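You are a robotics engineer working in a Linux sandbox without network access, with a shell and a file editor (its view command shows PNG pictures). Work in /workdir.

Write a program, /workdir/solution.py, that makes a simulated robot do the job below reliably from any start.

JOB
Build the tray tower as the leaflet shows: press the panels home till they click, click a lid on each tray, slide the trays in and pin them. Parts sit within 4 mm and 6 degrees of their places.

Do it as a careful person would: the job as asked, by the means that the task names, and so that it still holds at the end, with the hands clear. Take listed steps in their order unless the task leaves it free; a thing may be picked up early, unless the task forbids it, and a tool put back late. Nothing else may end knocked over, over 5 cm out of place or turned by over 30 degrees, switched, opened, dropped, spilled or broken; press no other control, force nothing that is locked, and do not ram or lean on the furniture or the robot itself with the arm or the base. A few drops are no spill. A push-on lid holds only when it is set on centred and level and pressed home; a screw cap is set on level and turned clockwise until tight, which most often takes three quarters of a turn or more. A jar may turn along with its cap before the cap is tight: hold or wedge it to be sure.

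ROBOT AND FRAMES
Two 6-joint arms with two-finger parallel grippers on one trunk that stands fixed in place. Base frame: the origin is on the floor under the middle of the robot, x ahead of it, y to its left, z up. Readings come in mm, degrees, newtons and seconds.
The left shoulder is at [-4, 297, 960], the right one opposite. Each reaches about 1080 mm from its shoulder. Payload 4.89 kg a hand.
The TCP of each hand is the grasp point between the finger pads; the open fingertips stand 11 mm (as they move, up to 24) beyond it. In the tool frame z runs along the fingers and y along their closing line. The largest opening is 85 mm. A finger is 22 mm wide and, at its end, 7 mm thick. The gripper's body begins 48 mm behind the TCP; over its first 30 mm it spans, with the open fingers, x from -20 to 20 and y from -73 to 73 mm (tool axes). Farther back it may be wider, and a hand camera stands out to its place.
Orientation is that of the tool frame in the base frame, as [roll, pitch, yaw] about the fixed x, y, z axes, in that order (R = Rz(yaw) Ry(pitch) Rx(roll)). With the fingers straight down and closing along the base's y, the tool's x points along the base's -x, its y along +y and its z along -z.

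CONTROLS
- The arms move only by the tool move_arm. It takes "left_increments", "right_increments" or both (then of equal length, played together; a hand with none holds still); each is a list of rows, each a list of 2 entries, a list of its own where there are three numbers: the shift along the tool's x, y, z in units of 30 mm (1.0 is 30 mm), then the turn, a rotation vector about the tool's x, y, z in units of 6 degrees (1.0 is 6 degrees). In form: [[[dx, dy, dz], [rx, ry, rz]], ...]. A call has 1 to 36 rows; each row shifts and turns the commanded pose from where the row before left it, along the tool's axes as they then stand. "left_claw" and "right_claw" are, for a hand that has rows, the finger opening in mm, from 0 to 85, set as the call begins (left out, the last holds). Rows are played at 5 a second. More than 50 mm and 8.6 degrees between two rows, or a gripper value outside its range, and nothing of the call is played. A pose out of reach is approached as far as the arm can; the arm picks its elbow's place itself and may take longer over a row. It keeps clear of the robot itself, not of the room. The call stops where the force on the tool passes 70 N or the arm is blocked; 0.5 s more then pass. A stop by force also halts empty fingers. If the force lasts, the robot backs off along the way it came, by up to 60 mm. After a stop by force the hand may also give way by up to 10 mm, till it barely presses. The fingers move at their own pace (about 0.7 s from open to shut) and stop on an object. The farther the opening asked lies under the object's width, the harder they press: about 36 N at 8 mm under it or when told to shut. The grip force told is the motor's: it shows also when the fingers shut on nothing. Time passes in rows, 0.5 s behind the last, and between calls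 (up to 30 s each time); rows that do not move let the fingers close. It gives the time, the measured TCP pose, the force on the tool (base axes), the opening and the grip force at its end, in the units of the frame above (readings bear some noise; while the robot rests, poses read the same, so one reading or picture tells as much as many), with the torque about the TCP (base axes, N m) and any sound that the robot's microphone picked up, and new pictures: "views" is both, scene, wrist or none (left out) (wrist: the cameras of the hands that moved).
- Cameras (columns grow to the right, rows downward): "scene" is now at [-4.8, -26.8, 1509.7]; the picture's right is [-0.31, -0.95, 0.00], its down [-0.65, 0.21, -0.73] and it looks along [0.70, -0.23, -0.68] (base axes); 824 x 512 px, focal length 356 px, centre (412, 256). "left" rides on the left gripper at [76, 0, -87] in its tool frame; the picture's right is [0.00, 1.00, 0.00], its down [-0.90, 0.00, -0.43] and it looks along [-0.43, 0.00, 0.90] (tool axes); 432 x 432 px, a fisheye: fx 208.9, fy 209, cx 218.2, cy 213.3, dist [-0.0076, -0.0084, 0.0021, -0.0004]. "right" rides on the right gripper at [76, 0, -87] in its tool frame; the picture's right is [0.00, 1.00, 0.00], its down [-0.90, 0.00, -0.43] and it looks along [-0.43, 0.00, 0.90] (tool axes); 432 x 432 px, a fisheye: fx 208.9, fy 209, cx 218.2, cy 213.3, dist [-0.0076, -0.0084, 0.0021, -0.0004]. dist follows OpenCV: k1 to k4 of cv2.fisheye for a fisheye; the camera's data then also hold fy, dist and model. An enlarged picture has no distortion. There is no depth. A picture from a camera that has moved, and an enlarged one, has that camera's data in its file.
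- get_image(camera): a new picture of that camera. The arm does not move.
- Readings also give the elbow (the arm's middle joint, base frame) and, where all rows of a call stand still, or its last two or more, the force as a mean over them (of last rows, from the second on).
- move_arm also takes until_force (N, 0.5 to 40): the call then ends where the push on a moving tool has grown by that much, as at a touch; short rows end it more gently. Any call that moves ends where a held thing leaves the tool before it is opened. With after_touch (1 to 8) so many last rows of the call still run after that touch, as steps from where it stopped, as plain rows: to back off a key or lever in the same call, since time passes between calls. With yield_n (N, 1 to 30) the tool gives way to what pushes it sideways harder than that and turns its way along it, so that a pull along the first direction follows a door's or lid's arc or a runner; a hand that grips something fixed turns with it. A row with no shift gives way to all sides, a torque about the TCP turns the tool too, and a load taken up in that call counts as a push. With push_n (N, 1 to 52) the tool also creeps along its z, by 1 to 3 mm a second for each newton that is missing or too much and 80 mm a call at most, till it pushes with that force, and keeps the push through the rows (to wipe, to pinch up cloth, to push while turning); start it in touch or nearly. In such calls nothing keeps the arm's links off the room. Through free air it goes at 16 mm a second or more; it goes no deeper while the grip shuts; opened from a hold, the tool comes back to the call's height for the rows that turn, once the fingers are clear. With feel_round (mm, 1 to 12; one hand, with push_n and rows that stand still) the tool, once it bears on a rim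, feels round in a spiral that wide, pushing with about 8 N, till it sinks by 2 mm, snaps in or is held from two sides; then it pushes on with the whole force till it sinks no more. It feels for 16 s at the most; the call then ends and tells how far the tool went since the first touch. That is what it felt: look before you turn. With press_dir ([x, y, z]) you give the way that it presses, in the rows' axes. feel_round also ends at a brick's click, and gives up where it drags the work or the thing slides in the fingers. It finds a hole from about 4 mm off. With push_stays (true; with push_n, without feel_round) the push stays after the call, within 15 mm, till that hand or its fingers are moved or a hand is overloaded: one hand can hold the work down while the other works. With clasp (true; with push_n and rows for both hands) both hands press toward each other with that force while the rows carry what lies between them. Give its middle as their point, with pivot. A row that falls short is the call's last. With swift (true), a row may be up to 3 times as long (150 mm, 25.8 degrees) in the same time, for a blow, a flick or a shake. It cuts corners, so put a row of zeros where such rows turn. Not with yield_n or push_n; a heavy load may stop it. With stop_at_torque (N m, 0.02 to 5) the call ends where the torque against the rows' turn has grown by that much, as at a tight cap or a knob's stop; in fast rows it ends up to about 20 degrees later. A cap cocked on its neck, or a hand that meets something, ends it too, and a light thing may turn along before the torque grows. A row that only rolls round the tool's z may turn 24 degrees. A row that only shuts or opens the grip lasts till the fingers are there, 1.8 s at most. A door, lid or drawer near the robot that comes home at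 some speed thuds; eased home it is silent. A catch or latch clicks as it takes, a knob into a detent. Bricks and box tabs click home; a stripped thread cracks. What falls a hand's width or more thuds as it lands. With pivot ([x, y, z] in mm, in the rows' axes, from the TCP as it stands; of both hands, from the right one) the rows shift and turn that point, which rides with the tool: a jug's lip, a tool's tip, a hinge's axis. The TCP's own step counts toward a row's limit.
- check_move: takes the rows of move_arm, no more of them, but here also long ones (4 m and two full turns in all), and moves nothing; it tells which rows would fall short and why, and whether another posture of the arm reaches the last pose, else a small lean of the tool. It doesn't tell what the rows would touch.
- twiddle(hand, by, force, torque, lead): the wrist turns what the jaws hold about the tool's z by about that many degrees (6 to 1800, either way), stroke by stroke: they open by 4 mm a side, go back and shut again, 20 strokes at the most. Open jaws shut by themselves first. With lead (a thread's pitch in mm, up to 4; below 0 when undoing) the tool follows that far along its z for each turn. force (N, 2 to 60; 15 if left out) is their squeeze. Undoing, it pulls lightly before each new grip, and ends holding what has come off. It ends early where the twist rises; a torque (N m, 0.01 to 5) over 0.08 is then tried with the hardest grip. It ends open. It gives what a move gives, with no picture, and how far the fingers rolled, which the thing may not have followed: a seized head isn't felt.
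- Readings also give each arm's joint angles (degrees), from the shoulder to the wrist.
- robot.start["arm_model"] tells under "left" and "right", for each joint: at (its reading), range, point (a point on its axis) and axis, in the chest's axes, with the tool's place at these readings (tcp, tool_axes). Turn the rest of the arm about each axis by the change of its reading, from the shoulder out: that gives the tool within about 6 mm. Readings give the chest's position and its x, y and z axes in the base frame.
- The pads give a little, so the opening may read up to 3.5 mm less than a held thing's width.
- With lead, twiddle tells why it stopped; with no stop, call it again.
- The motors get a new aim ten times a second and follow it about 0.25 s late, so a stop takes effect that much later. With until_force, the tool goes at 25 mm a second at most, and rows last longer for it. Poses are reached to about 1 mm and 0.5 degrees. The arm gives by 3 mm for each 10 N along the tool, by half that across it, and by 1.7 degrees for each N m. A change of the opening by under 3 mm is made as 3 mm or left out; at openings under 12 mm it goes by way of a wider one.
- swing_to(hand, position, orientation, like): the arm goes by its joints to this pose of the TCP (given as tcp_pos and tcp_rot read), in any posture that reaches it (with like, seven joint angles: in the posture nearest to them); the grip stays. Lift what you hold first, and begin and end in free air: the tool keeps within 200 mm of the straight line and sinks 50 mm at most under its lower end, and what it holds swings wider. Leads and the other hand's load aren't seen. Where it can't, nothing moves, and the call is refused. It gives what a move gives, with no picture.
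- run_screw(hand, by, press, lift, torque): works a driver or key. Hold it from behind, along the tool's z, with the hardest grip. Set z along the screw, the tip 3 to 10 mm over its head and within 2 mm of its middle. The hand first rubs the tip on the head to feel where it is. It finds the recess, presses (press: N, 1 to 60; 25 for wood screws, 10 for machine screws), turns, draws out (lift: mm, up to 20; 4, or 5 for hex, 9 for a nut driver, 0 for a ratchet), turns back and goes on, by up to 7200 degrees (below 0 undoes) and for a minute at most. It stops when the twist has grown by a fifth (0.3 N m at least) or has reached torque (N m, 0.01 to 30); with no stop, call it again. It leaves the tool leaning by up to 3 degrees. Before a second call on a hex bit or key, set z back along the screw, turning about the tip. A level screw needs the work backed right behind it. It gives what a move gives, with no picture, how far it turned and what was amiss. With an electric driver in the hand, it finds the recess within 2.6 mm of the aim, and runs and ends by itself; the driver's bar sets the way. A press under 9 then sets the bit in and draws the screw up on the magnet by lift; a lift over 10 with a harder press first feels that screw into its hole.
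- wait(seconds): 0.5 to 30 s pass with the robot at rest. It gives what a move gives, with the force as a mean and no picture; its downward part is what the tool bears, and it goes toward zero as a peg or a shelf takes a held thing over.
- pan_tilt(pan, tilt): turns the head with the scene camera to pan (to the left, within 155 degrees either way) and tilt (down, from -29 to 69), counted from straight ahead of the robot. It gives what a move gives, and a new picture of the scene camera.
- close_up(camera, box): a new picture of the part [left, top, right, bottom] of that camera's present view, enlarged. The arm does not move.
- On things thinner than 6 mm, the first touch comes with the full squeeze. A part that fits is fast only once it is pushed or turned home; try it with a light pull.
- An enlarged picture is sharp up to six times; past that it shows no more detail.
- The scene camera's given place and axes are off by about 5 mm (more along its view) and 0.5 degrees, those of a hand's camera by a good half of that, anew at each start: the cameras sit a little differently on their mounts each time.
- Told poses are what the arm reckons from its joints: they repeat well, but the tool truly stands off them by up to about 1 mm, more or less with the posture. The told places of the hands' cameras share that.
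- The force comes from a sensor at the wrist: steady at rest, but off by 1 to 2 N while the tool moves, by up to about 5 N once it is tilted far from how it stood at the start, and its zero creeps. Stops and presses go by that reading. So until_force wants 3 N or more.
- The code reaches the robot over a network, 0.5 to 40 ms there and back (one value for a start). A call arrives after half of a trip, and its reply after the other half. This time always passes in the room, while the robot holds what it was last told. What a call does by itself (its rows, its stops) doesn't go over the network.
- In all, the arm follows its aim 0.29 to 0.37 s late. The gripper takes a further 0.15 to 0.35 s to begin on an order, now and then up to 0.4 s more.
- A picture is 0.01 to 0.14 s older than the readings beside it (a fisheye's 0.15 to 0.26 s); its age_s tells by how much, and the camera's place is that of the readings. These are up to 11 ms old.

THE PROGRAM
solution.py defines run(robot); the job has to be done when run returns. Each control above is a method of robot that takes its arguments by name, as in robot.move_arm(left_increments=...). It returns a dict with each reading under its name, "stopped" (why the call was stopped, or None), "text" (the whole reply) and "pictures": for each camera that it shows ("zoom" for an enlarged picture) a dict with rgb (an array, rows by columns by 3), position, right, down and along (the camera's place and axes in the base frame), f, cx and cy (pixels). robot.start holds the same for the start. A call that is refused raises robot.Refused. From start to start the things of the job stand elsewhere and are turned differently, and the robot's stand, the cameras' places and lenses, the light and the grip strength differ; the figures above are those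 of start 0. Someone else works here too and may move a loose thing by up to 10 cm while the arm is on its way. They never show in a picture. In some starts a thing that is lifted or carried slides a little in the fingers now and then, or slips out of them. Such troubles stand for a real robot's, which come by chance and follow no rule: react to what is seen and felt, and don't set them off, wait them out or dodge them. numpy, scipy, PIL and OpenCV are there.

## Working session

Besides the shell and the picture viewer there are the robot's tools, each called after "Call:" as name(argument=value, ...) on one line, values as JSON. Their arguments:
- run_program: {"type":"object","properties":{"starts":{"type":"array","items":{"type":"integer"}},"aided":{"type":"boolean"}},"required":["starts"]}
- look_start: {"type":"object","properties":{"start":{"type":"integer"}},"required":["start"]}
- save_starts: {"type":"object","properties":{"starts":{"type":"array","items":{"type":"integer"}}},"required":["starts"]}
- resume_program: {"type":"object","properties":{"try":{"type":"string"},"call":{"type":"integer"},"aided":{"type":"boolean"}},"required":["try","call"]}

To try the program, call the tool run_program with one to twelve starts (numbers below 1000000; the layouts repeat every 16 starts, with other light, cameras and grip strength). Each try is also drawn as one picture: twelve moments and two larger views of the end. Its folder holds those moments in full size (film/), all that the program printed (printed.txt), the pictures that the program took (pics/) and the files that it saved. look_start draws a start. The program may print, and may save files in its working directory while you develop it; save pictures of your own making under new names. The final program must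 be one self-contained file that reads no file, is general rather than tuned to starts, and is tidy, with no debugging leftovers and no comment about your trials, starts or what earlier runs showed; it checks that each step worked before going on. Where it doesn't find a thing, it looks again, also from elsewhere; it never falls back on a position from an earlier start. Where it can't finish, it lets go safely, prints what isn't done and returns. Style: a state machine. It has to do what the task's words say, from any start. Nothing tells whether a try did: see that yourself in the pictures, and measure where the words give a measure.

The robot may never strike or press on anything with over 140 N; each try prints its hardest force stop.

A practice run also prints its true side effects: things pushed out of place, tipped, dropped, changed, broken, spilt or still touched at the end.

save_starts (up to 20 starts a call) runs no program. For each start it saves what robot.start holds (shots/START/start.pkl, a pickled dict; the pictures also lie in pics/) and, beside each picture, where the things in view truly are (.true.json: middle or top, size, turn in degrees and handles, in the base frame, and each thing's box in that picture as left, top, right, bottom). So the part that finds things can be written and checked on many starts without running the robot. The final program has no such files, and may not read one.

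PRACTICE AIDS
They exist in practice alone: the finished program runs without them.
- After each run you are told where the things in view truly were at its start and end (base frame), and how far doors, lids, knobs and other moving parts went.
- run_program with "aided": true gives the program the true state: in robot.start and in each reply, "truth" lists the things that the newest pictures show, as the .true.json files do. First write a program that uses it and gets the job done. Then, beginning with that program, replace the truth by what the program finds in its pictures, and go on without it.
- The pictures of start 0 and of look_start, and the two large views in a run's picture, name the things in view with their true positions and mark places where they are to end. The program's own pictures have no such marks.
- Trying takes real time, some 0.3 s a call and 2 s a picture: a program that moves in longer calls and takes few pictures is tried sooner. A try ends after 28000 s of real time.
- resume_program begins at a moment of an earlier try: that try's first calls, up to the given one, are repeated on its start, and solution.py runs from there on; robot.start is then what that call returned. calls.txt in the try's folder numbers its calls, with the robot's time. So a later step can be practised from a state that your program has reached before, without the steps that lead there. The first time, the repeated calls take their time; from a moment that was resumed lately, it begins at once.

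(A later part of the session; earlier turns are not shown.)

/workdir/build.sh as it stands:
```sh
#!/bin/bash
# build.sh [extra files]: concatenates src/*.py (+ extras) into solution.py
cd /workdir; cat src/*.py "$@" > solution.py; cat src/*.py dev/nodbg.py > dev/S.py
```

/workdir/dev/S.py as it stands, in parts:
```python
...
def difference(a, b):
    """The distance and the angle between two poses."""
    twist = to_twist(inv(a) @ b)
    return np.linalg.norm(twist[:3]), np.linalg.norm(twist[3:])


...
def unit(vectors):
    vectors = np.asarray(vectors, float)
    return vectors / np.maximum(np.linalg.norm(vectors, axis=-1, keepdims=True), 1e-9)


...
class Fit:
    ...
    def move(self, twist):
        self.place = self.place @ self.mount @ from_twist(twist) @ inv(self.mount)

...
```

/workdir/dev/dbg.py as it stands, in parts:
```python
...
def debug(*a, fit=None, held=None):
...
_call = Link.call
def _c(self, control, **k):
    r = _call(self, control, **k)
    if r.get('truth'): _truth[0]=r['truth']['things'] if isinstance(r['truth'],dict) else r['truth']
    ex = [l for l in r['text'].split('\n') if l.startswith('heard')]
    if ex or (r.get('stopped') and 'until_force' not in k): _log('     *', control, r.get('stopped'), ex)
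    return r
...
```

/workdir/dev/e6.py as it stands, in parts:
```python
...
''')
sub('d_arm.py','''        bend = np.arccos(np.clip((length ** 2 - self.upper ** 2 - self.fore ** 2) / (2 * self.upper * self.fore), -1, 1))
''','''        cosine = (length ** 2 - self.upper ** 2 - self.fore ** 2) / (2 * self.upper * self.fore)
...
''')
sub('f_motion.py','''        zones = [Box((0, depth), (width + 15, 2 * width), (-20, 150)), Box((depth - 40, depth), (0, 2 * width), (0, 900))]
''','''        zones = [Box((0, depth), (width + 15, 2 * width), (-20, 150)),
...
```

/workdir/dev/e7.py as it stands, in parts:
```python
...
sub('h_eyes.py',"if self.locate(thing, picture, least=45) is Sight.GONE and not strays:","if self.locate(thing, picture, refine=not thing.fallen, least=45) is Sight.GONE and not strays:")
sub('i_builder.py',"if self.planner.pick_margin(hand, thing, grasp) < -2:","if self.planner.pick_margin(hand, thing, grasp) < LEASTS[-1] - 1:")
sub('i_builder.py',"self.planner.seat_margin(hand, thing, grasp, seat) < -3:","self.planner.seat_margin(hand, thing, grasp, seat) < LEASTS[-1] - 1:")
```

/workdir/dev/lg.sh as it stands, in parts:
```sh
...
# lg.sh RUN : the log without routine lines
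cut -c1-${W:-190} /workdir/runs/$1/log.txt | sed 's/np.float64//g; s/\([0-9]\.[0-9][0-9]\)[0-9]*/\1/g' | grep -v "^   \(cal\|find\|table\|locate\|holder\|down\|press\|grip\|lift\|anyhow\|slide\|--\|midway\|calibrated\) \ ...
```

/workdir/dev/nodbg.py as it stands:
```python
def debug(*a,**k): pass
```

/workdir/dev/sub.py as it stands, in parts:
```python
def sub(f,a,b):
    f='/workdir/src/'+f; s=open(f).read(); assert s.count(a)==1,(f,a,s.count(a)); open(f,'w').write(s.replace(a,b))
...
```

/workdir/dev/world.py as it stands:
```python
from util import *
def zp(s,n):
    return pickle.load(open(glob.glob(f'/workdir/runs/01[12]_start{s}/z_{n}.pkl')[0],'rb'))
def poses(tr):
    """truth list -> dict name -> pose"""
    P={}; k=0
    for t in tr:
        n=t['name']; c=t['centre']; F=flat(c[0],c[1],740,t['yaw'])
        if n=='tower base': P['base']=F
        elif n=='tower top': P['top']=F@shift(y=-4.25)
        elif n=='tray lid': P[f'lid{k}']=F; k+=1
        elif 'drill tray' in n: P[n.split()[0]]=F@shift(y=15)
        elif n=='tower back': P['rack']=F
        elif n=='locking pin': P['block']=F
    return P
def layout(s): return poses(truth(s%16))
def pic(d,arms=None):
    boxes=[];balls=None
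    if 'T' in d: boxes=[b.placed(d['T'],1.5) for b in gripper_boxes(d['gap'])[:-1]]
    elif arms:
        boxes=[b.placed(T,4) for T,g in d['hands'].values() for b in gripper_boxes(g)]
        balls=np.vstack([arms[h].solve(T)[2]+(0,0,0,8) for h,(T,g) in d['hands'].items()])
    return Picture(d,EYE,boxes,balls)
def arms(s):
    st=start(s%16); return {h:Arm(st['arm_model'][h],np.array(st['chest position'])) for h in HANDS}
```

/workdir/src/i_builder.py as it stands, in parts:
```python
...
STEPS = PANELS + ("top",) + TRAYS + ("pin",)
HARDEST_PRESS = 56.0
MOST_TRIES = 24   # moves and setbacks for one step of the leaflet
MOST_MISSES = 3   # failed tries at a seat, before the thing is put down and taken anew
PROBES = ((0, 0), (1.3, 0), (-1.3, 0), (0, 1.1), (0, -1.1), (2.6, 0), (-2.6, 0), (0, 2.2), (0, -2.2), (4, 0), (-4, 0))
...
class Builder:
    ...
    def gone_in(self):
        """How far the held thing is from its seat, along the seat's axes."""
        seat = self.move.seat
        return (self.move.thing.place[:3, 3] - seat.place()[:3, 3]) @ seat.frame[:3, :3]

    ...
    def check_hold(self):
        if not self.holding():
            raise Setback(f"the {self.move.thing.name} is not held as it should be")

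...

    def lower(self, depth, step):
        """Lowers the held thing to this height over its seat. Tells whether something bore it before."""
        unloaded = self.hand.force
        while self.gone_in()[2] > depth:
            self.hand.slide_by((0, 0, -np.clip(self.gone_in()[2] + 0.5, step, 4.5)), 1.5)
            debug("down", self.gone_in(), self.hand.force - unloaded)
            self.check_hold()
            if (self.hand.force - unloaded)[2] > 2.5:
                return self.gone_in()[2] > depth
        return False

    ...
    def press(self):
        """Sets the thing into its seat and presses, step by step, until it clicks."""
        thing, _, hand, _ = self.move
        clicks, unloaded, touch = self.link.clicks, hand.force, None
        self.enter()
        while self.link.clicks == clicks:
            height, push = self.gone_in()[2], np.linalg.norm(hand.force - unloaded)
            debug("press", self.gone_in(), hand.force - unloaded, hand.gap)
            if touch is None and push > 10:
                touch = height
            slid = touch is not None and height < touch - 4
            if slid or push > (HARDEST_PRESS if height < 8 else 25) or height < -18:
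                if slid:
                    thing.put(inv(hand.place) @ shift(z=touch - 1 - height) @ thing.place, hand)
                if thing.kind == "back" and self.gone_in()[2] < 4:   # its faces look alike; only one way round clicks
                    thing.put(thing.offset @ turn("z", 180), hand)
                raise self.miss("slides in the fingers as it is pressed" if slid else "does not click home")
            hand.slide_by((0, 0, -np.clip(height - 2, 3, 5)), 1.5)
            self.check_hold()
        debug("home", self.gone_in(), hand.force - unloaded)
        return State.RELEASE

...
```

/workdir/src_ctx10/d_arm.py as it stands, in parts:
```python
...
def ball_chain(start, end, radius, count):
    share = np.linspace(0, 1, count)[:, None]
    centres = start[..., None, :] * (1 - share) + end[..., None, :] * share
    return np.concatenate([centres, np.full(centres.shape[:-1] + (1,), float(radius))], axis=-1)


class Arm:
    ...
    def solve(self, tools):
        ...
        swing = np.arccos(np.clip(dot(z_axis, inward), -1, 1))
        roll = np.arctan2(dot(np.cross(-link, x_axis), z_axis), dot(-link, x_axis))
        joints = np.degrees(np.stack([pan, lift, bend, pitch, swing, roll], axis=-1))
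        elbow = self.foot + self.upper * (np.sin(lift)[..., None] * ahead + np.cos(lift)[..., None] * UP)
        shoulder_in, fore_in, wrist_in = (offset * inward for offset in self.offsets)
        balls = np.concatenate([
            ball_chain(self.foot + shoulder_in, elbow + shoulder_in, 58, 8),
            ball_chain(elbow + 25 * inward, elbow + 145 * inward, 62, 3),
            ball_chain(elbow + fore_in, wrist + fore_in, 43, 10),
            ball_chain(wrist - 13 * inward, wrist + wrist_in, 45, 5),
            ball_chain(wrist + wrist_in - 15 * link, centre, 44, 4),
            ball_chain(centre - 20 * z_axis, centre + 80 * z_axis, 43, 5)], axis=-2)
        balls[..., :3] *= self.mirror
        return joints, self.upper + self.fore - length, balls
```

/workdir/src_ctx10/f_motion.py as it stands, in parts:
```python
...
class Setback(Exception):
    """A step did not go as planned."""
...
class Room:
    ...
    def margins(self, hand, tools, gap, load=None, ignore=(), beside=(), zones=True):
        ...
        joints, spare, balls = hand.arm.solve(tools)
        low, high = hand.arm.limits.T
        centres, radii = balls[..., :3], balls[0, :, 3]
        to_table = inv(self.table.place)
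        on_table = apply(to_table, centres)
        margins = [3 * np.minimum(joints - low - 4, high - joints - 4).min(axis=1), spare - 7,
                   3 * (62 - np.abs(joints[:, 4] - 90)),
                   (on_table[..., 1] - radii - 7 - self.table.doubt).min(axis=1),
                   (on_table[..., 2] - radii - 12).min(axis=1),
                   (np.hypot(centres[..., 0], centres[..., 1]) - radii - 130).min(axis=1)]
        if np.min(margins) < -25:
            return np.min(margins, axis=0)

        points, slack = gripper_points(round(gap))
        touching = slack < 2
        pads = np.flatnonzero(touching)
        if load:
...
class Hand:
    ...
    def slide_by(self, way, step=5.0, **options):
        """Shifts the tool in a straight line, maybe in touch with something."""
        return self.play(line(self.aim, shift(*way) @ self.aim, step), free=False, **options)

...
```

```bash
cd /workdir && cat dev/tplan.py; cat dev/why17.py; ls runs | sed 's/_start.*//' | uniq -c | tail -14; ls runs/024_* -d
```

```text
from world import *
class FakeRobot:
    Refused=RuntimeError
    def __init__(s,st): s.start=st
def statics(s):
    import os
    fn=f'/workdir/dev/stat{s}.pkl'
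    if os.path.exists(fn): return pickle.load(open(fn,'rb'))
    d=zp(s+16,'zoom'); p=pic(d,arms(s)); L=layout(s); A=[];B=[]
    for n in (*TRAYS,'base','top'):
        f=Fit([(SHAPES[n],EYE)],L[n],p,(30,30,8,.1,.1,4))
        if f.quality>.6: A.append(L[n][:3,3]); B.append(p.project(f.place[:3,3]))
    def res(x):
        p.frame=p.told@from_twist(x); return np.r_[(p.project(np.array(A))-B).ravel(),x/[5,5,12,.5,.5,.5]*.5]
    res(least_squares(res,np.zeros(6)).x)
    T=Fit([(SHAPES['table'],EYE)],d['table'],p,(25,25,.1,.1,.1,2)).place
    bl=[b.placed(v,2) for k,v in L.items() for b in SHAPES[k.rstrip('0123')].boxes]+[b.placed(L['rack']@IN_HOLDER[n],4) for n in PANELS for b in SHAPES[n].boxes]
    G=Finder(p,T,bl).find([(SHAPES['leaflet'],EYE)],swing=35)
    if G is None: print('no leaflet',s); G=T@flat(455,480,0,0)
    pickle.dump((T,G),open(fn,'wb')); return T,G
def world(s):
    link=Link(FakeRobot(start(s))); parts=make_parts(); room=Room(list(parts.values()))
    T,G=statics(s); room.table.put(T); parts['leaflet'].put(G)
    for k,v in layout(s).items(): parts[k if k[:3]!='lid' else f'lid {int(k[3])+1}'].put(v)
    hands=[Hand(h,link,room) for h in HANDS]; hands[0].other,hands[1].other=hands[::-1]
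    return link,parts,room,hands
def describe(m,pl):
    t=m.thing.place@m.grasp.tool; lean=np.degrees(np.arcsin(-m.grasp.tool[2,0]))
    where=m.seat.parent.name if m.seat.parent else 'TABLE(%.0f,%.0f)'%(np.linalg.norm(m.seat.offset[:2,3]-m.thing.place[:2,3]),wrap(heading(m.seat.offset)-heading(m.thing.place)))
    return f"{m.thing.name}>{where} {m.hand.name[0]} w{m.grasp.width} l{lean:.0f} m{min(pl.pick_margin(m.hand,m.thing,m.grasp),99):.0f}/{min(pl.seat_margin(m.hand,m.thing,m.grasp,m.seat),99):.0f}"
def why(room,hand,tool,gap,load=None,beside=(),skip=None):
    j,sp,b=hand.arm.solve(tool[None]); lo,hi=hand.arm.limits.T; ot=apply(inv(room.table.place),b[0,:,:3]); r=b[0,:,3]
    t=dict(joint=3*np.minimum(j-lo-4,hi-j-4).min(),reach=sp[0]-7,swing=3*(62-abs(j[0,4]-90)),wall=(ot[:,1]-r-7).min(),tab=(ot[:,2]-r-12).min())
    if min(t.values())>-25:
        t['bare']=room.margin(hand,[tool],gap,load,ignore=room.things)
        for x in room.things:
            m=room.margin(hand,[tool],gap,load,ignore=[y for y in room.things if y is not x],beside=beside)
            if m<t['bare'] and x is not skip: t[x.name]=m
    k=min(t,key=t.get); return f'{k}{t[k]:.0f}'
def explain(pl,name):
    t=pl.parts[name]; room=pl.room
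    if name in TRAYS and not t.children: t=[x for x in room.standing() if x.kind=='lid'][0]
    name=t.name; print(name,'open',pl.stands_well(pl.base,0),'at',apply(inv(room.table.place),t.place[:3,3]),heading(inv(room.table.place)@t.place))
    for h in pl.hands:
        print(h.name,' '.join(f'w{g.width}l{g.lean}:{why(room,h,t.place@g.tool,g.opening,beside=t.family(),skip=t)}' for g in grasps_of(t) if g.lean in (0,20,40,-20,-40) and (h is pl.favourite)))
if __name__=='__main__':
  for s in map(int,sys.argv[1:]):
    link,parts,room,hands=world(s); T=room.table.place
    for h,out,off,z in ((hands[0],380,55 if heading(T)>20 else 30,1200),(hands[1],380,8,1200)):
        P=flat(h.foot[0],h.foot[1],z,heading(T)+off)@shift(x=out); y=apply(inv(T),P[:3,3])[1]; P=T@shift(y=max(0,230-y))@inv(T)@P
        h.rests_at(shift(*P[:3,3])@pointing(heading(T))); h.aim=h.rest
    pl=Planner(room,parts,hands); pl.favourite=min(hands,key=lambda h:np.linalg.norm(h.foot-apply(T,(200,330,0)))); pl.favourite.calibrated=True; out=[]; t0=time.time()
    for name in (*PANELS,'top',*TRAYS,'pin'):
        for k in range(6):
            t1=time.time(); m=pl.next_move(name)
            if m is None: explain(pl,name); out.append(f'{name} NONE!!!'); parts[name].put(IN_TOWER[name],parts['base']); parts[name].fitted=True; break
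            ok=room.route(m.hand,m.hand.aim,shift(z=HOVER)@m.thing.place@m.grasp.tool,m.grasp.opening,None)
            out.append(describe(m,pl)+('' if ok else ' NOWAY!!!')+(f' [{time.time()-t1:.0f}s]' if time.time()-t1>3 else ''))
            m.thing.put(m.seat.offset,m.seat.parent); pl.favourite=m.hand; m.hand.calibrated=True; m.hand.other.aim=m.hand.other.rest; m.hand.aim=m.seat.place(m.seat.way_out)@m.grasp.tool
            if m.seat.parent is parts['base']: m.thing.fitted=True; break
    print(s,f'{time.time()-t0:.0f}s','; '.join(out),flush=True)
exec(open('tplan.py').read().split("if __name__")[0])
def loadplan(run,n,s):
    name,st,hs,fav=pickle.load(open(f'/workdir/runs/{run}/p{n:03d}.pkl','rb'))
    link=Link(FakeRobot(start(s%16))); parts=make_parts(); room=Room(list(parts.values()))
    hands=[Hand(h,link,room) for h in HANDS]; hands[0].other,hands[1].other=hands[::-1]
    allp=dict(parts,table=room.table)
    for k,v in st.items():
        t=allp[k]; t.put(v['offset'],allp.get(v['parent'])); t.doubt,t.fallen,t.fitted,t.last=v['doubt'],v['fallen'],v['fitted'],v['last']
    for h,(r,a,c,u) in zip(hands,hs): h.rests_at(r); h.aim=a; h.calibrated=c; h.usable=u
    pl=Planner(room,parts,hands); pl.favourite=[h for h in hands if h.name==fav][0]
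    return name,pl
if __name__=='__main__':
    run=sys.argv[1]; name,pl=loadplan(run,int(sys.argv[2]),int(run.split('start')[1])); room=pl.room
    for t in room.fallen():
        print(t.name,apply(inv(room.table.place),t.middle),(inv(room.table.place)@t.place)[:3,:3].round(2).tolist())
        for h in pl.hands:
            print(h.name,' '.join(f'w{g.width}l{g.lean}{"t" if g.tipped is not None else ""}:{why(room,h,t.place@g.tool,g.opening,beside=room.things,skip=t)}/{pl.pick_margin(h,t,g):.0f}' for g in sorted(grasps_of(t),key=lambda g:-pl.pick_margin(h,t,g))[:9]))
    t0=time.time(); m=pl.next_move(name); print(m and describe(m,pl),time.time()-t0)
      6 019
      8 020
      8 021
      5 022
      5 023
      6 024
      6 025
      4 026
      2 027
      4 028
      3 029
      2 030
      2 031
      3 032
runs/024_start53
runs/024_start54
runs/024_start55
runs/024_start56
runs/024_start57
runs/024_start58
```

```bash
cd /workdir/dev && nproc && (for s in $(seq 0 15); do echo $s; done | xargs -P 4 -n 1 timeout 500 python3 tplan.py | sort -n | sed 's/ \[[0-9]*s\]//g; s/^\([0-9]*\) [0-9]*s/\1/' > /tmp/plan_before.txt); wc /tmp/plan_before.txt; grep -c "NONE\|NOWAY" /tmp/plan_before.txt
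cd /workdir && python3 - <<'E'
import sys; sys.path.insert(0,'dev')
from sub import *
sub('d_arm.py','''            ball_chain(elbow + fore_in, wrist + fore_in, 43, 10),''','''            ball_chain(elbow + fore_in, wrist + fore_in + 35 * unit(wrist - elbow), 43, 10),''')
sub('f_motion.py','(on_table[..., 2] - radii - 12).min(axis=1)','(on_table[..., 2] - radii - 30).min(axis=1)')
sub('i_builder.py','''    def lower(self, depth, step):
        """Lowers the held thing to this height over its seat. Tells whether something bore it before."""
        unloaded = self.hand.force
        while self.gone_in()[2] > depth:
            self.hand.slide_by((0, 0, -np.clip(self.gone_in()[2] + 0.5, step, 4.5)), 1.5)
            debug("down", self.gone_in(), self.hand.force - unloaded)
            self.check_hold()
''','''    def sink(self, way, unloaded):
        """Takes the held thing down by one short step, and makes sure that nothing else holds the arm up."""
        hand, clicks = self.hand, self.link.clicks
        stopped = hand.slide_by((0, 0, -way), 1.5)
        self.check_hold()
        lag = difference(hand.aim, hand.place)[0] - 0.5 * np.linalg.norm(hand.force - unloaded)
        debug("lag", lag)
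        if (stopped or lag > MOST_LAG) and self.link.clicks == clicks:
            self.misses = MOST_MISSES
            raise Setback(f"the {hand.name} arm is held up as it lowers the {self.move.thing.name}")

    def lower(self, depth, step):
        """Lowers the held thing to this height over its seat. Tells whether something bore it before."""
        unloaded = self.hand.force
        while self.gone_in()[2] > depth:
            self.sink(np.clip(self.gone_in()[2] + 0.5, step, 4.5), unloaded)
            debug("down", self.gone_in(), self.hand.force - unloaded)
''')
sub('i_builder.py','''            hand.slide_by((0, 0, -np.clip(height - 2, 3, 5)), 1.5)
            self.check_hold()
''','''            self.sink(np.clip(height - 2, 3, 5), unloaded)
''')
sub('i_builder.py','''HARDEST_PRESS = 56.0
''','''HARDEST_PRESS = 56.0
MOST_LAG = 7.0    # how far the tool may stay behind its aim, beyond what the force on it accounts for
''')
E
./build.sh dev/dbg.py
```

```text
2
  16 1301 7210 /tmp/plan_before.txt
0
```

```bash
cd /workdir/dev && (for s in $(seq 0 15); do echo $s; done | xargs -P 4 -n 1 timeout 500 python3 tplan.py | sort -n | sed 's/ \[[0-9]*s\]//g; s/^\([0-9]*\) [0-9]*s/\1/' > /tmp/plan_after.txt); wc /tmp/plan_after.txt; grep -c "NONE\|NOWAY" /tmp/plan_after.txt; diff <(tr ';' '\n' < /tmp/plan_before.txt) <(tr ';' '\n' < /tmp/plan_after.txt) | head -60
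```

```text
  16 1301 7210 /tmp/plan_after.txt
0
1c1
< 0 back>base r w6.0 l30 m20/30
---
> 0 back>base r w6.0 l30 m20/28
114c114
<  red>TABLE(57,-28) r w36 l40 m20/30
---
>  red>TABLE(57,-28) r w36 l40 m20/21
116c116
<  lid 3>TABLE(89,60) r w36 l40 m24/30
---
>  lid 3>TABLE(89,60) r w36 l40 m20/30
150c150
<  lid 3>TABLE(80,84) r w12 l40 m26/6
---
>  lid 3>TABLE(80,84) r w12 l40 m15/6
164c164
<  red>TABLE(80,-1) r w33 l40 m27/17
---
>  red>TABLE(80,-1) r w33 l40 m16/17
236c236
<  lid 2>yellow l w12 l0 m25/20
---
>  lid 2>yellow l w12 l0 m19/20
240c240
<  lid 4>blue l w12 l30 m30/21
---
>  lid 4>blue l w12 l30 m30/20
```

```bash
cd /workdir && python3 - <<'E'
s=open('dev/dbg.py').read()
s=s.replace("    r = _call(self, control, **k)\n","    r = _call(self, control, **k)\n    if r.get('clock', 0) > 3500: raise SystemExit('runaway')\n")
open('dev/dbg.py','w').write(s)
E
./build.sh dev/dbg.py && python3 -c "import solution"
```

```text
(no output)
```

Call:
run_program(starts=[68,61])

```text
start 68: the program ran to its end; ended at 714 s after 471 calls; force stops 0; side effects: none; picture: runs/033_start68/film.png
truly, at the start (base frame, mm): tower base middle [748.0, -193.0, 749.0], turned -82.0 degrees; green drill tray middle [667.0, -485.0, 747.0], turned -90.0 degrees; yellow drill tray middle [580.0, -274.0, 747.0], turned 76.0 degrees; red drill tray middle [595.0, -568.0, 747.0], turned 94.0 degrees; blue drill tray middle [616.0, -405.0, 747.0], turned -98.0 degrees; locking pin middle [656.0, 82.0, 815.0], turned -71.0 degrees; teal tower side middle [805.0, 99.0, 822.0], turned -79.0 degrees; tower back middle [820.0, 18.0, 822.0], turned -79.0 degrees; purple tower side middle [835.0, -63.0, 822.0], turned -79.0 degrees; tower top middle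 [654.0, -47.0, 754.0], turned 111.0 degrees; tray lid middle [864.0, -476.0, 747.0], turned -92.0 degrees; tray lid middle [742.0, -313.0, 747.0], turned -87.0 degrees; tray lid middle [818.0, -567.0, 747.0], turned -124.0 degrees; tray lid middle [889.0, -401.0, 747.0], turned -86.0 degrees; pin block middle [656.0, 82.0, 762.0], turned -71.0 degrees; panel rack middle [820.0, 18.0, 749.0], turned -79.0 degrees
truly, at the end (base frame, mm): tower base middle [750.0, -193.0, 749.0], turned -83.0 degrees; green drill tray middle [746.0, -194.0, 769.0], turned -83.0 degrees; yellow drill tray middle [746.0, -193.0, 801.0], turned -83.0 degrees; red drill tray middle [747.0, -193.0, 833.0], turned -83.0 degrees; blue drill tray middle [747.0, -193.0, 865.0], turned -83.0 degrees; locking pin middle [700.0, -200.0, 818.0], turned -83.0 degrees; teal tower side middle [757.0, -163.0, 822.0], turned -83.0 degrees; tower back middle [808.0, -186.0, 822.0], turned -83.0 degrees; purple tower side middle [764.0, -220.0, 822.0], turned -83.0 degrees; tower top middle [765.0, -191.0, 904.0], turned -83.0 degrees; tray lid middle [761.0, -191.0, 845.0], turned 97.0 degrees; tray lid middle [761.0, -192.0, 781.0], turned 97.0 degrees; tray lid middle [762.0, -191.0, 877.0], turned -83.0 degrees; tray lid middle [761.0, -191.0, 813.0], turned -83.0 degrees
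press: the lid 3 does not click home
pick: the lid 4 does not come up
The tray tower is built and pinned.

start 61: the program ran to its end; ended at 718 s after 478 calls; force stops 0; side effects: none; picture: runs/033_start61/film.png
truly, at the start (base frame, mm): tower base middle [717.0, -252.0, 749.0], turned -93.0 degrees; green drill tray middle [601.0, -532.0, 747.0], turned 95.0 degrees; yellow drill tray middle [697.0, -362.0, 747.0], turned -93.0 degrees; red drill tray middle [635.0, -628.0, 747.0], turned 77.0 degrees; blue drill tray middle [660.0, -445.0, 747.0], turned -92.0 degrees; locking pin middle [644.0, 31.0, 815.0], turned -85.0 degrees; teal tower side middle [817.0, 28.0, 822.0], turned -90.0 degrees; tower back middle [817.0, -55.0, 822.0], turned -90.0 degrees; purple tower side middle [816.0, -137.0, 822.0], turned -90.0 degrees; tower top middle [639.0, -79.0, 754.0], turned 113.0 degrees; tray lid middle [811.0, -491.0, 747.0], turned -111.0 degrees; tray lid middle [843.0, -396.0, 747.0], turned -89.0 degrees; tray lid middle [812.0, -591.0, 747.0], turned -64.0 degrees; tray lid middle [569.0, -344.0, 747.0], turned 33.0 degrees; pin block middle [643.0, 31.0, 762.0], turned -85.0 degrees; panel rack middle [817.0, -55.0, 749.0], turned -90.0 degrees
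truly, at the end (base frame, mm): tower base middle [720.0, -253.0, 749.0], turned -93.0 degrees; green drill tray middle [716.0, -252.0, 769.0], turned -93.0 degrees; yellow drill tray middle [716.0, -253.0, 801.0], turned -93.0 degrees; red drill tray middle [716.0, -252.0, 833.0], turned -93.0 degrees; blue drill tray middle [716.0, -253.0, 865.0], turned -94.0 degrees; locking pin middle [667.0, -249.0, 818.0], turned 87.0 degrees; teal tower side middle [731.0, -225.0, 822.0], turned -93.0 degrees; tower back middle [778.0, -256.0, 822.0], turned -93.0 degrees; purple tower side middle [729.0, -282.0, 822.0], turned -93.0 degrees; tower top middle [735.0, -253.0, 904.0], turned -93.0 degrees; tray lid middle [731.0, -252.0, 781.0], turned 87.0 degrees; tray lid middle [731.0, -254.0, 813.0], turned 87.0 degrees; tray lid middle [731.0, -253.0, 845.0], turned 87.0 degrees; tray lid middle [731.0, -254.0, 877.0], turned 87.0 degrees
The tray tower is built and pinned.
```

```bash
cd /workdir; for s in 68 61; do grep "   lag" runs/033_start$s/log.txt | awk '{print $2}' | sort -n | tail -4 | tr '\n' ' '; echo; done; n=$(grep -n "does not click" runs/033_start68/log.txt | cut -d: -f1); sed -n "$((n-75)),$((n+40))p" runs/033_start68/log.txt | grep -v "   lag\|   holder" | sed 's/np.float64//g' | cut -c1-170
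```

```text
0.45 0.52 0.60 0.66 
0.56 0.64 0.85 0.85 
   load lid 2 firm [-0.78 -0.09 -0.61  0.02  0.63 -0.07] 0.84 0.84 0.89 74 #44.0
   locate yellow [-0.03  0.25  0.24  0.02] 1.00 1.00 51 [0.24 0.07 0.24] #44.1
   load lid 2 slid [ 0.05  0.12  0.21 -0.01  0.04 -0.01] 0.74 0.94 0.96 75 #45.0
   locate yellow [ 0.35  0.64 -0.75  0.04] 0.96 0.97 45 [0.35 0.08 0.33] #45.1
   -- PRESS 331.20 
   down [-0.28  0.1   3.03] [0.1 0.3 0.4] 
   press [-0.28  0.1   3.03] [ 0.2 -0.2  0.2] 12.20 
   press [-0.09 -0.38  1.72] [-0.6 -0.4  4.8] 12.20 
   press [-0.01 -0.53  1.52] [-3.8 -0.5 12.6] 12.20 
     * move_arm None ['heard: snap']
   home [ 0.01 -0.47  0.52] [-4.3 -1.  17.5] 
   -- RELEASE 341.70 
   -- CHECK 346.10 
   locate yellow [-0.2  -0.88  0.2   0.11] 1.00 0.96 110 [0.06 0.06 0.08] #46.0
   -- PLAN 346.10 
   move yellow base right (15, 26, 40, 2.5, False, (0, 0, 10), None) 8.09 16.00 
   -- PICK 346.10 
   locate yellow [ 0.22  0.   -0.21  0.01] 0.99 0.98 114 [0.06 0.21 0.07] #48.0
   grip 25.90 [0.6 0.8 0. ] 
   lift 25.90 [ 0.6  0.8 -1. ] 
   -- CARRY 356.10 
   locate base [-0.3  -0.16  0.52  0.02] 0.99 0.90 151 [0.06 0.09 0.08] #49.0
   load yellow firm [-0.89 -0.01  0.4  -0.06 -0.26  0.05] 0.96 0.96 0.95 55 #50.0
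   load yellow firm [ 0.66 -0.51 -0.2  -0.03  0.05  0.04] 1.00 1.00 1.00 55 #51.0
   -- SLIDE 371.80 
   slide [  0.4  -80.34   5.99] [ 0.86 -0.41 -2.  ] None 
   slide [ -0.21 -63.63   2.51] [ 0.97 -0.32 -1.4 ] None 
   midway base [ 0.28  0.81 -0.18  0.01 -0.    0.09] 0.88 95 24.94 0.64 33 #52.0
   slide [-0.28  1.73  0.95] [ 1.12 -1.55 -1.  ] None 
   down [-0.21  1.66  0.81] [0.5 0.2 0.7] 
   down [-0.05  1.71  0.53] [-0.1  0.4  3.3] 
   -- RELEASE 386.10 
   -- CHECK 390.20 
   locate base [ 0.29  0.56 -0.17 -0.18] 0.96 0.88 170 [0.06 0.09 0.08] #53.0
   tray yellow [-0.35  0.01 -0.    0.01 -0.02  0.12] 1.00 0.84 97 [0.48 0.2  0.46] #53.1
   -- PLAN 392.20 
   move lid 3 red right (30, 36, 53, 5.0, False, (0, 0, 10), None) 30.00 24.00 
   -- PICK 392.20 
   locate lid 3 [ 0.84  0.81 -1.24  0.12] 1.00 1.00 108 [0.15 0.06 0.16] #55.0
   grip 35.80 [ 1.  -0.7 -0.1] 
   lift 35.80 [ 0.9 -0.5 -0.9] 
   -- CARRY 409.80 
   locate red [ 0.35 -1.52  0.19 -0.1 ] 1.00 1.00 129 [0.11 0.07 0.09] #56.0
   load lid 3 firm [-0.82 -0.04  0.01 -0.03  0.13  0.05] 1.00 1.00 1.00 61 #57.0
   locate red [-0.49  1.42  0.15  0.09] 0.96 0.95 126 [0.14 0.08 0.14] #57.1
   load lid 3 firm [ 0.14 -0.19 -0.01  0.04  0.03  0.09] 1.00 1.00 1.00 61 #58.0
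   locate red [-2.19  0.38 -1.19  0.08] 0.92 0.92 71 [0.62 0.55 0.2 ] #58.1
   -- PRESS 416.80 
   down [-0.5  -0.19  3.46] [-0.4 -0.3  3. ] 
   press [-0.5  -0.19  3.46] [-1.1  0.1  2.3] 35.80 
   press [-0.56 -0.49  3.17] [-3.3 -0.6  8.9] 35.80 
   press [-0.46 -1.24  2.28] [-1.8 -1.2 12.7] 35.80 
   press [-0.47 -1.19  1.9 ] [-4.  -1.5 19.8] 35.80 
   press [-0.54 -1.24  1.82] [-4.6 -1.4 25.8] 35.80 
   press [-0.81 -1.15  1.85] [-6.  -2.  32.9] 35.80 
   press [-0.72 -1.25  1.67] [-8.  -1.8 39.7] 35.80 
   press [-0.78 -1.33  1.48] [-9.9 -2.1 47. ] 35.80 
   press [-0.8  -1.49  1.4 ] [-11.3  -1.9  54.4] 35.80 
   press [-0.8  -1.48  1.22] [-13.3  -1.7  61.2] 35.80 
press: the lid 3 does not click home
   
   -- RECOVER 434.10 
   -- PLAN 436.70 
   -- CARRY 436.70 
   locate red [ 0.75  1.91 -0.14  0.44] 1.00 1.00 129 [0.11 0.06 0.09] #59.0
   load lid 3 firm [-0.63  0.39 -0.55 -0.02  0.24 -0.1 ] 0.93 0.93 0.95 61 #60.0
   locate red [-0.85  0.32 -0.03  0.16] 0.96 0.94 126 [0.14 0.08 0.14] #60.1
   load lid 3 firm [-0.14 -0.2  -0.03 -0.08  0.22 -0.07] 1.00 1.00 1.00 61 #61.0
   locate red [-2.21 -0.57 -1.02  0.16] 0.93 0.93 70 [0.64 0.57 0.21] #61.1
   -- PRESS 442.50 
   down [-0.76 -0.3   2.8 ] [ 0.1 -0.4  0.9] 
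   press [-0.76 -0.3   2.8 ] [ 0.  -0.3  0. ] 35.80 
   press [-0.31 -0.2   1.91] [-0.2 -0.5  5.1] 35.80 
   press [-0.31 -0.69  1.72] [-1.2 -0.4 12.7] 35.80 
   press [-0.26 -0.75  1.45] [-0.6 -0.7 19.6] 35.80 
     * move_arm None ['heard: snap']
   home [-0.37 -0.01  0.64] [-1.6 -1.4 25.8] 
   -- RELEASE 453.80 
   -- CHECK 458.20 
   locate red [0.27 0.13 1.08 0.22] 0.78 0.80 133 [0.13 0.06 0.12] #62.0
   -- PLAN 458.20 
   move red None right (40, 36, 53, 7.0, False, (0, 0, 10), None) 20.00 11.12 
   -- PICK 458.20 
   locate red [ 0.17 -0.23 -0.01  0.07] 0.78 0.84 133 [0.15 0.06 0.14] #64.0
   grip 35.80 [ 1.  -0.2  0.2] 
   lift 35.80 [ 1.1 -1.  -1.3] 
   -- CARRY 473.00 
   load red firm [-0.51 -0.13  0.27  0.29  0.61 -0.22] 0.92 0.92 0.88 121 #65.0
   -- LAY 476.00 
   down [ 0.25  0.06 15.33] [ 0.5  0.5 -0.2] 
   down [ 0.05 -0.04 10.53] [0.1 0.5 0.5] 
   down [-0.85  0.26  6.33] [-0.1  0.8  0.2] 
```

```bash
cd /workdir && sed -i 's/^MOST_LAG = 7.0 /MOST_LAG = 5.0 /' src/i_builder.py && python3 dev/final.py && python3 -c "import solution" && grep -n "debug\|open(\|pickle\|truth" solution.py; sed -n 1,40p solution.py; cp solution.py dev/sol_034.py; rm -rf src_ctx12; cp -r src src_ctx12
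```

```text
once: ['check', 'numpy', 'press', 'slide', 'thread']
unused in guesses {'score'}
undefined: set() 2613 lines
"""Builds the tray tower: back, sides, top, four lidded trays and the locking pin.

Lengths are in mm, angles in degrees, forces in N. A pose is a 4 x 4 matrix.
"""
import copy
import itertools
import time
from collections import Counter, namedtuple
from contextlib import contextmanager, suppress
from enum import Enum, auto
from functools import lru_cache

import cv2
import numpy as np
from scipy.optimize import least_squares
from scipy.spatial.distance import cdist
from scipy.spatial.transform import Rotation

# ---------------------------------------------------------------- geometry

EYE = np.eye(4)
AXES = np.eye(3)


def pose(rotation=AXES, position=(0, 0, 0)):
    matrix = np.eye(4)
    matrix[:3, :3] = rotation
    matrix[:3, 3] = position
    return matrix


def shift(x=0.0, y=0.0, z=0.0):
    return pose(position=(x, y, z))


def turn(axis, degrees):
    c, s = np.cos(np.radians(degrees)), np.sin(np.radians(degrees))
    i, j = {"x": (1, 2), "y": (2, 0), "z": (0, 1)}[axis]
    matrix = np.eye(4)
    matrix[i, i] = matrix[j, j] = c
```

Call:
run_program(starts=[69,70,71,72,73,74])

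```text
start 69: the program ran to its end; ended at 741 s after 467 calls; force stops 0; side effects: none; picture: runs/034_start69/film.png
truly, at the start (base frame, mm): tower base middle [797.0, -143.0, 749.0], turned -90.0 degrees; green drill tray middle [694.0, -458.0, 747.0], turned -86.0 degrees; yellow drill tray middle [629.0, -237.0, 747.0], turned 83.0 degrees; red drill tray middle [692.0, -565.0, 747.0], turned 82.0 degrees; blue drill tray middle [656.0, -375.0, 747.0], turned -88.0 degrees; locking pin middle [611.0, 64.0, 815.0], turned -106.0 degrees; teal tower side middle [891.0, 140.0, 822.0], turned -97.0 degrees; tower back middle [881.0, 58.0, 822.0], turned -97.0 degrees; purple tower side middle [871.0, -23.0, 822.0], turned -97.0 degrees; tower top middle [638.0, -109.0, 754.0], turned -151.0 degrees; tray lid middle [986.0, -352.0, 747.0], turned 126.0 degrees; tray lid middle [868.0, -245.0, 747.0], turned -89.0 degrees; tray lid middle [870.0, -497.0, 747.0], turned -146.0 degrees; tray lid middle [827.0, -355.0, 747.0], turned -113.0 degrees; pin block middle [611.0, 64.0, 762.0], turned -106.0 degrees; panel rack middle [881.0, 58.0, 749.0], turned -97.0 degrees
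truly, at the end (base frame, mm): tower base middle [809.0, -143.0, 749.0], turned -92.0 degrees; green drill tray middle [805.0, -143.0, 769.0], turned -91.0 degrees; yellow drill tray middle [805.0, -144.0, 801.0], turned -92.0 degrees; red drill tray middle [805.0, -143.0, 833.0], turned -92.0 degrees; blue drill tray middle [805.0, -144.0, 865.0], turned -92.0 degrees; locking pin middle [757.0, -140.0, 818.0], turned -91.0 degrees; teal tower side middle [819.0, -115.0, 822.0], turned -92.0 degrees; tower back middle [867.0, -145.0, 822.0], turned -91.0 degrees; purple tower side middle [818.0, -172.0, 822.0], turned -92.0 degrees; tower top middle [823.0, -144.0, 904.0], turned -91.0 degrees; tray lid middle [820.0, -144.0, 781.0], turned 89.0 degrees; tray lid middle [820.0, -144.0, 845.0], turned -92.0 degrees; tray lid middle [819.0, -144.0, 877.0], turned -92.0 degrees; tray lid middle [820.0, -144.0, 813.0], turned -92.0 degrees
The tray tower is built and pinned.

start 70: the program ran to its end; ended at 687 s after 426 calls; force stops 0; side effects: none; picture: runs/034_start70/film.png
truly, at the start (base frame, mm): tower base middle [823.0, -223.0, 749.0], turned -109.0 degrees; green drill tray middle [729.0, -535.0, 747.0], turned -90.0 degrees; yellow drill tray middle [638.0, -321.0, 747.0], turned 134.0 degrees; red drill tray middle [700.0, -637.0, 747.0], turned -87.0 degrees; blue drill tray middle [678.0, -445.0, 747.0], turned 81.0 degrees; locking pin middle [690.0, 30.0, 815.0], turned -63.0 degrees; teal tower side middle [867.0, 79.0, 822.0], turned -93.0 degrees; tower back middle [864.0, -3.0, 822.0], turned -93.0 degrees; purple tower side middle [860.0, -86.0, 822.0], turned -93.0 degrees; tower top middle [639.0, -96.0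, 754.0], turned -108.0 degrees; tray lid middle [898.0, -532.0, 747.0], turned -94.0 degrees; tray lid middle [795.0, -361.0, 747.0], turned 97.0 degrees; tray lid middle [913.0, -624.0, 747.0], turned -105.0 degrees; tray lid middle [815.0, -450.0, 747.0], turned -86.0 degrees; pin block middle [690.0, 30.0, 762.0], turned -63.0 degrees; panel rack middle [864.0, -3.0, 749.0], turned -93.0 degrees
truly, at the end (base frame, mm): tower base middle [834.0, -227.0, 749.0], turned -109.0 degrees; green drill tray middle [830.0, -226.0, 769.0], turned -109.0 degrees; yellow drill tray middle [830.0, -225.0, 801.0], turned -108.0 degrees; red drill tray middle [830.0, -225.0, 833.0], turned -108.0 degrees; blue drill tray middle [830.0, -226.0, 865.0], turned -108.0 degrees; locking pin middle [786.0, -211.0, 818.0], turned 42.0 degrees; teal tower side middle [852.0, -203.0, 822.0], turned -108.0 degrees; tower back middle [889.0, -245.0, 822.0], turned -108.0 degrees; purple tower side middle [834.0, -257.0, 822.0], turned -109.0 degrees; tower top middle [847.0, -231.0, 904.0], turned -108.0 degrees; tray lid middle [845.0, -230.0, 877.0], turned 72.0 degrees; tray lid middle [845.0, -230.0, 813.0], turned -108.0 degrees; tray lid middle [844.0, -230.0, 845.0], turned -108.0 degrees; tray lid middle [844.0, -231.0, 781.0], turned -109.0 degrees
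pick: the lid 3 is not where it was
The tray tower is built and pinned.

start 71: the program ran to its end; ended at 750 s after 480 calls; force stops 0; side effects: none; picture: runs/034_start71/film.png
truly, at the start (base frame, mm): tower base middle [749.0, -136.0, 749.0], turned -95.0 degrees; green drill tray middle [670.0, -446.0, 747.0], turned -91.0 degrees; yellow drill tray middle [684.0, -264.0, 747.0], turned -70.0 degrees; red drill tray middle [563.0, -534.0, 747.0], turned -92.0 degrees; blue drill tray middle [629.0, -363.0, 747.0], turned 90.0 degrees; locking pin middle [664.0, 158.0, 815.0], turned -103.0 degrees; teal tower side middle [778.0, 165.0, 822.0], turned -86.0 degrees; tower back middle [783.0, 83.0, 822.0], turned -86.0 degrees; purple tower side middle [788.0, 0.0, 822.0], turned -86.0 degrees; tower top middle [595.0, 15.0, 754.0], turned 44.0 degrees; tray lid middle [811.0, -444.0, 747.0], turned -94.0 degrees; tray lid middle [853.0, -265.0, 747.0], turned -179.0 degrees; tray lid middle [953.0, -532.0, 747.0], turned 90.0 degrees; tray lid middle [908.0, -395.0, 747.0], turned -2.0 degrees; pin block middle [664.0, 158.0, 762.0], turned -103.0 degrees; panel rack middle [783.0, 83.0, 749.0], turned -86.0 degrees
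truly, at the end (base frame, mm): tower base middle [756.0, -136.0, 749.0], turned -96.0 degrees; green drill tray middle [752.0, -135.0, 769.0], turned -96.0 degrees; yellow drill tray middle [751.0, -136.0, 801.0], turned -96.0 degrees; red drill tray middle [752.0, -135.0, 833.0], turned -96.0 degrees; blue drill tray middle [751.0, -136.0, 865.0], turned -96.0 degrees; locking pin middle [704.0, -132.0, 818.0], turned 84.0 degrees; teal tower side middle [769.0, -108.0, 822.0], turned -96.0 degrees; tower back middle [814.0, -142.0, 822.0], turned -96.0 degrees; purple tower side middle [762.0, -165.0, 822.0], turned -96.0 degrees; tower top middle [770.0, -137.0, 904.0], turned -96.0 degrees; tray lid middle [767.0, -137.0, 781.0], turned -96.0 degrees; tray lid middle [766.0, -138.0, 813.0], turned -96.0 degrees; tray lid middle [766.0, -137.0, 877.0], turned -96.0 degrees; tray lid middle [767.0, -137.0, 845.0], turned -96.0 degrees
The tray tower is built and pinned.

start 72: the program ran to its end; ended at 789 s after 493 calls; force stops 0; side effects: none; picture: runs/034_start72/film.png
truly, at the start (base frame, mm): tower base middle [823.0, -122.0, 749.0], turned 87.0 degrees; green drill tray middle [656.0, -430.0, 747.0], turned -89.0 degrees; yellow drill tray middle [618.0, -249.0, 747.0], turned 74.0 degrees; red drill tray middle [649.0, -530.0, 747.0], turned 61.0 degrees; blue drill tray middle [638.0, -354.0, 747.0], turned -90.0 degrees; locking pin middle [613.0, 85.0, 815.0], turned -88.0 degrees; teal tower side middle [835.0, 154.0, 822.0], turned -89.0 degrees; tower back middle [836.0, 71.0, 822.0], turned -89.0 degrees; purple tower side middle [836.0, -11.0, 822.0], turned -89.0 degrees; tower top middle [629.0, -83.0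, 754.0], turned -164.0 degrees; tray lid middle [914.0, -417.0, 747.0], turned -95.0 degrees; tray lid middle [801.0, -249.0, 747.0], turned -80.0 degrees; tray lid middle [976.0, -521.0, 747.0], turned -30.0 degrees; tray lid middle [795.0, -359.0, 747.0], turned -68.0 degrees; pin block middle [613.0, 85.0, 762.0], turned -88.0 degrees; panel rack middle [836.0, 71.0, 749.0], turned -89.0 degrees
truly, at the end (base frame, mm): tower base middle [832.0, -123.0, 749.0], turned -89.0 degrees; green drill tray middle [828.0, -123.0, 769.0], turned -90.0 degrees; yellow drill tray middle [828.0, -123.0, 801.0], turned -90.0 degrees; red drill tray middle [828.0, -123.0, 833.0], turned -90.0 degrees; blue drill tray middle [828.0, -122.0, 865.0], turned -89.0 degrees; locking pin middle [779.0, -123.0, 818.0], turned 91.0 degrees; teal tower side middle [841.0, -94.0, 822.0], turned -90.0 degrees; tower back middle [890.0, -122.0, 822.0], turned -89.0 degrees; purple tower side middle [842.0, -151.0, 822.0], turned -90.0 degrees; tower top middle [846.0, -122.0, 904.0], turned -89.0 degrees; tray lid middle [843.0, -123.0, 845.0], turned 90.0 degrees; tray lid middle [843.0, -123.0, 813.0], turned -90.0 degrees; tray lid middle [843.0, -122.0, 877.0], turned -89.0 degrees; tray lid middle [843.0, -123.0, 781.0], turned -89.0 degrees
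The tray tower is built and pinned.

start 73: the program ran to its end; ended at 793 s after 497 calls; force stops 0; side effects: none; picture: runs/034_start73/film.png
truly, at the start (base frame, mm): tower base middle [819.0, -205.0, 749.0], turned 19.0 degrees; green drill tray middle [748.0, -447.0, 747.0], turned -89.0 degrees; yellow drill tray middle [678.0, -215.0, 747.0], turned 8.0 degrees; red drill tray middle [605.0, -446.0, 747.0], turned -105.0 degrees; blue drill tray middle [630.0, -341.0, 747.0], turned -113.0 degrees; locking pin middle [611.0, 107.0, 815.0], turned -107.0 degrees; teal tower side middle [811.0, 110.0, 822.0], turned -103.0 degrees; tower back middle [792.0, 30.0, 822.0], turned -103.0 degrees; purple tower side middle [773.0, -50.0, 822.0], turned -103.0 degrees; tower top middle [593.0, -28.0, 754.0], turned -23.0 degrees; tray lid middle [954.0, -541.0, 747.0], turned 3.0 degrees; tray lid middle [573.0, -164.0, 747.0], turned 90.0 degrees; tray lid middle [864.0, -540.0, 747.0], turned -174.0 degrees; tray lid middle [826.0, -350.0, 747.0], turned -88.0 degrees; pin block middle [611.0, 107.0, 762.0], turned -107.0 degrees; panel rack middle [792.0, 30.0, 749.0], turned -103.0 degrees
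truly, at the end (base frame, mm): tower base middle [823.0, -186.0, 749.0], turned -90.0 degrees; green drill tray middle [819.0, -186.0, 769.0], turned -90.0 degrees; yellow drill tray middle [819.0, -186.0, 801.0], turned -90.0 degrees; red drill tray middle [819.0, -185.0, 833.0], turned -89.0 degrees; blue drill tray middle [819.0, -185.0, 865.0], turned -90.0 degrees; locking pin middle [770.0, -186.0, 818.0], turned -89.0 degrees; teal tower side middle [833.0, -157.0, 822.0], turned -90.0 degrees; tower back middle [882.0, -185.0, 822.0], turned -90.0 degrees; purple tower side middle [833.0, -214.0, 822.0], turned -90.0 degrees; tower top middle [838.0, -185.0, 904.0], turned -90.0 degrees; tray lid middle [834.0, -185.0, 877.0], turned 90.0 degrees; tray lid middle [834.0, -186.0, 781.0], turned 90.0 degrees; tray lid middle [834.0, -185.0, 845.0], turned 90.0 degrees; tray lid middle [834.0, -186.0, 813.0], turned 90.0 degrees
pick: the lid 1 is not held as it should be
The tray tower is built and pinned.

start 74: the program ran to its end; ended at 796 s after 506 calls; force stops 0; side effects: none; picture: runs/034_start74/film.png
truly, at the start (base frame, mm): tower base middle [814.0, -170.0, 749.0], turned 7.0 degrees; green drill tray middle [684.0, -442.0, 747.0], turned -92.0 degrees; yellow drill tray middle [567.0, -221.0, 747.0], turned 96.0 degrees; red drill tray middle [590.0, -539.0, 747.0], turned -119.0 degrees; blue drill tray middle [654.0, -331.0, 747.0], turned 4.0 degrees; locking pin middle [670.0, 142.0, 815.0], turned -66.0 degrees; teal tower side middle [832.0, 155.0, 822.0], turned -102.0 degrees; tower back middle [814.0, 75.0, 822.0], turned -102.0 degrees; purple tower side middle [796.0, -6.0, 822.0], turned -102.0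 degrees; tower top middle [590.0, 9.0, 754.0], turned -100.0 degrees; tray lid middle [868.0, -392.0, 747.0], turned -14.0 degrees; tray lid middle [748.0, -334.0, 747.0], turned -79.0 degrees; tray lid middle [883.0, -503.0, 747.0], turned -102.0 degrees; tray lid middle [654.0, -122.0, 747.0], turned 153.0 degrees; pin block middle [670.0, 142.0, 762.0], turned -66.0 degrees; panel rack middle [814.0, 75.0, 749.0], turned -102.0 degrees
truly, at the end (base frame, mm): tower base middle [819.0, -172.0, 749.0], turned -91.0 degrees; green drill tray middle [815.0, -173.0, 769.0], turned -90.0 degrees; yellow drill tray middle [814.0, -172.0, 801.0], turned -91.0 degrees; red drill tray middle [815.0, -172.0, 833.0], turned -90.0 degrees; blue drill tray middle [814.0, -172.0, 865.0], turned -91.0 degrees; locking pin middle [767.0, -170.0, 818.0], turned 0.0 degrees; teal tower side middle [829.0, -144.0, 822.0], turned -91.0 degrees; tower back middle [877.0, -173.0, 822.0], turned -90.0 degrees; purple tower side middle [828.0, -201.0, 822.0], turned -91.0 degrees; tower top middle [833.0, -173.0, 904.0], turned -91.0 degrees; tray lid middle [830.0, -172.0, 845.0], turned -90.0 degrees; tray lid middle [830.0, -173.0, 781.0], turned -90.0 degrees; tray lid middle [829.0, -172.0, 877.0], turned -91.0 degrees; tray lid middle [829.0, -172.0, 813.0], turned -91.0 degrees
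The tray tower is built and pinned.
```

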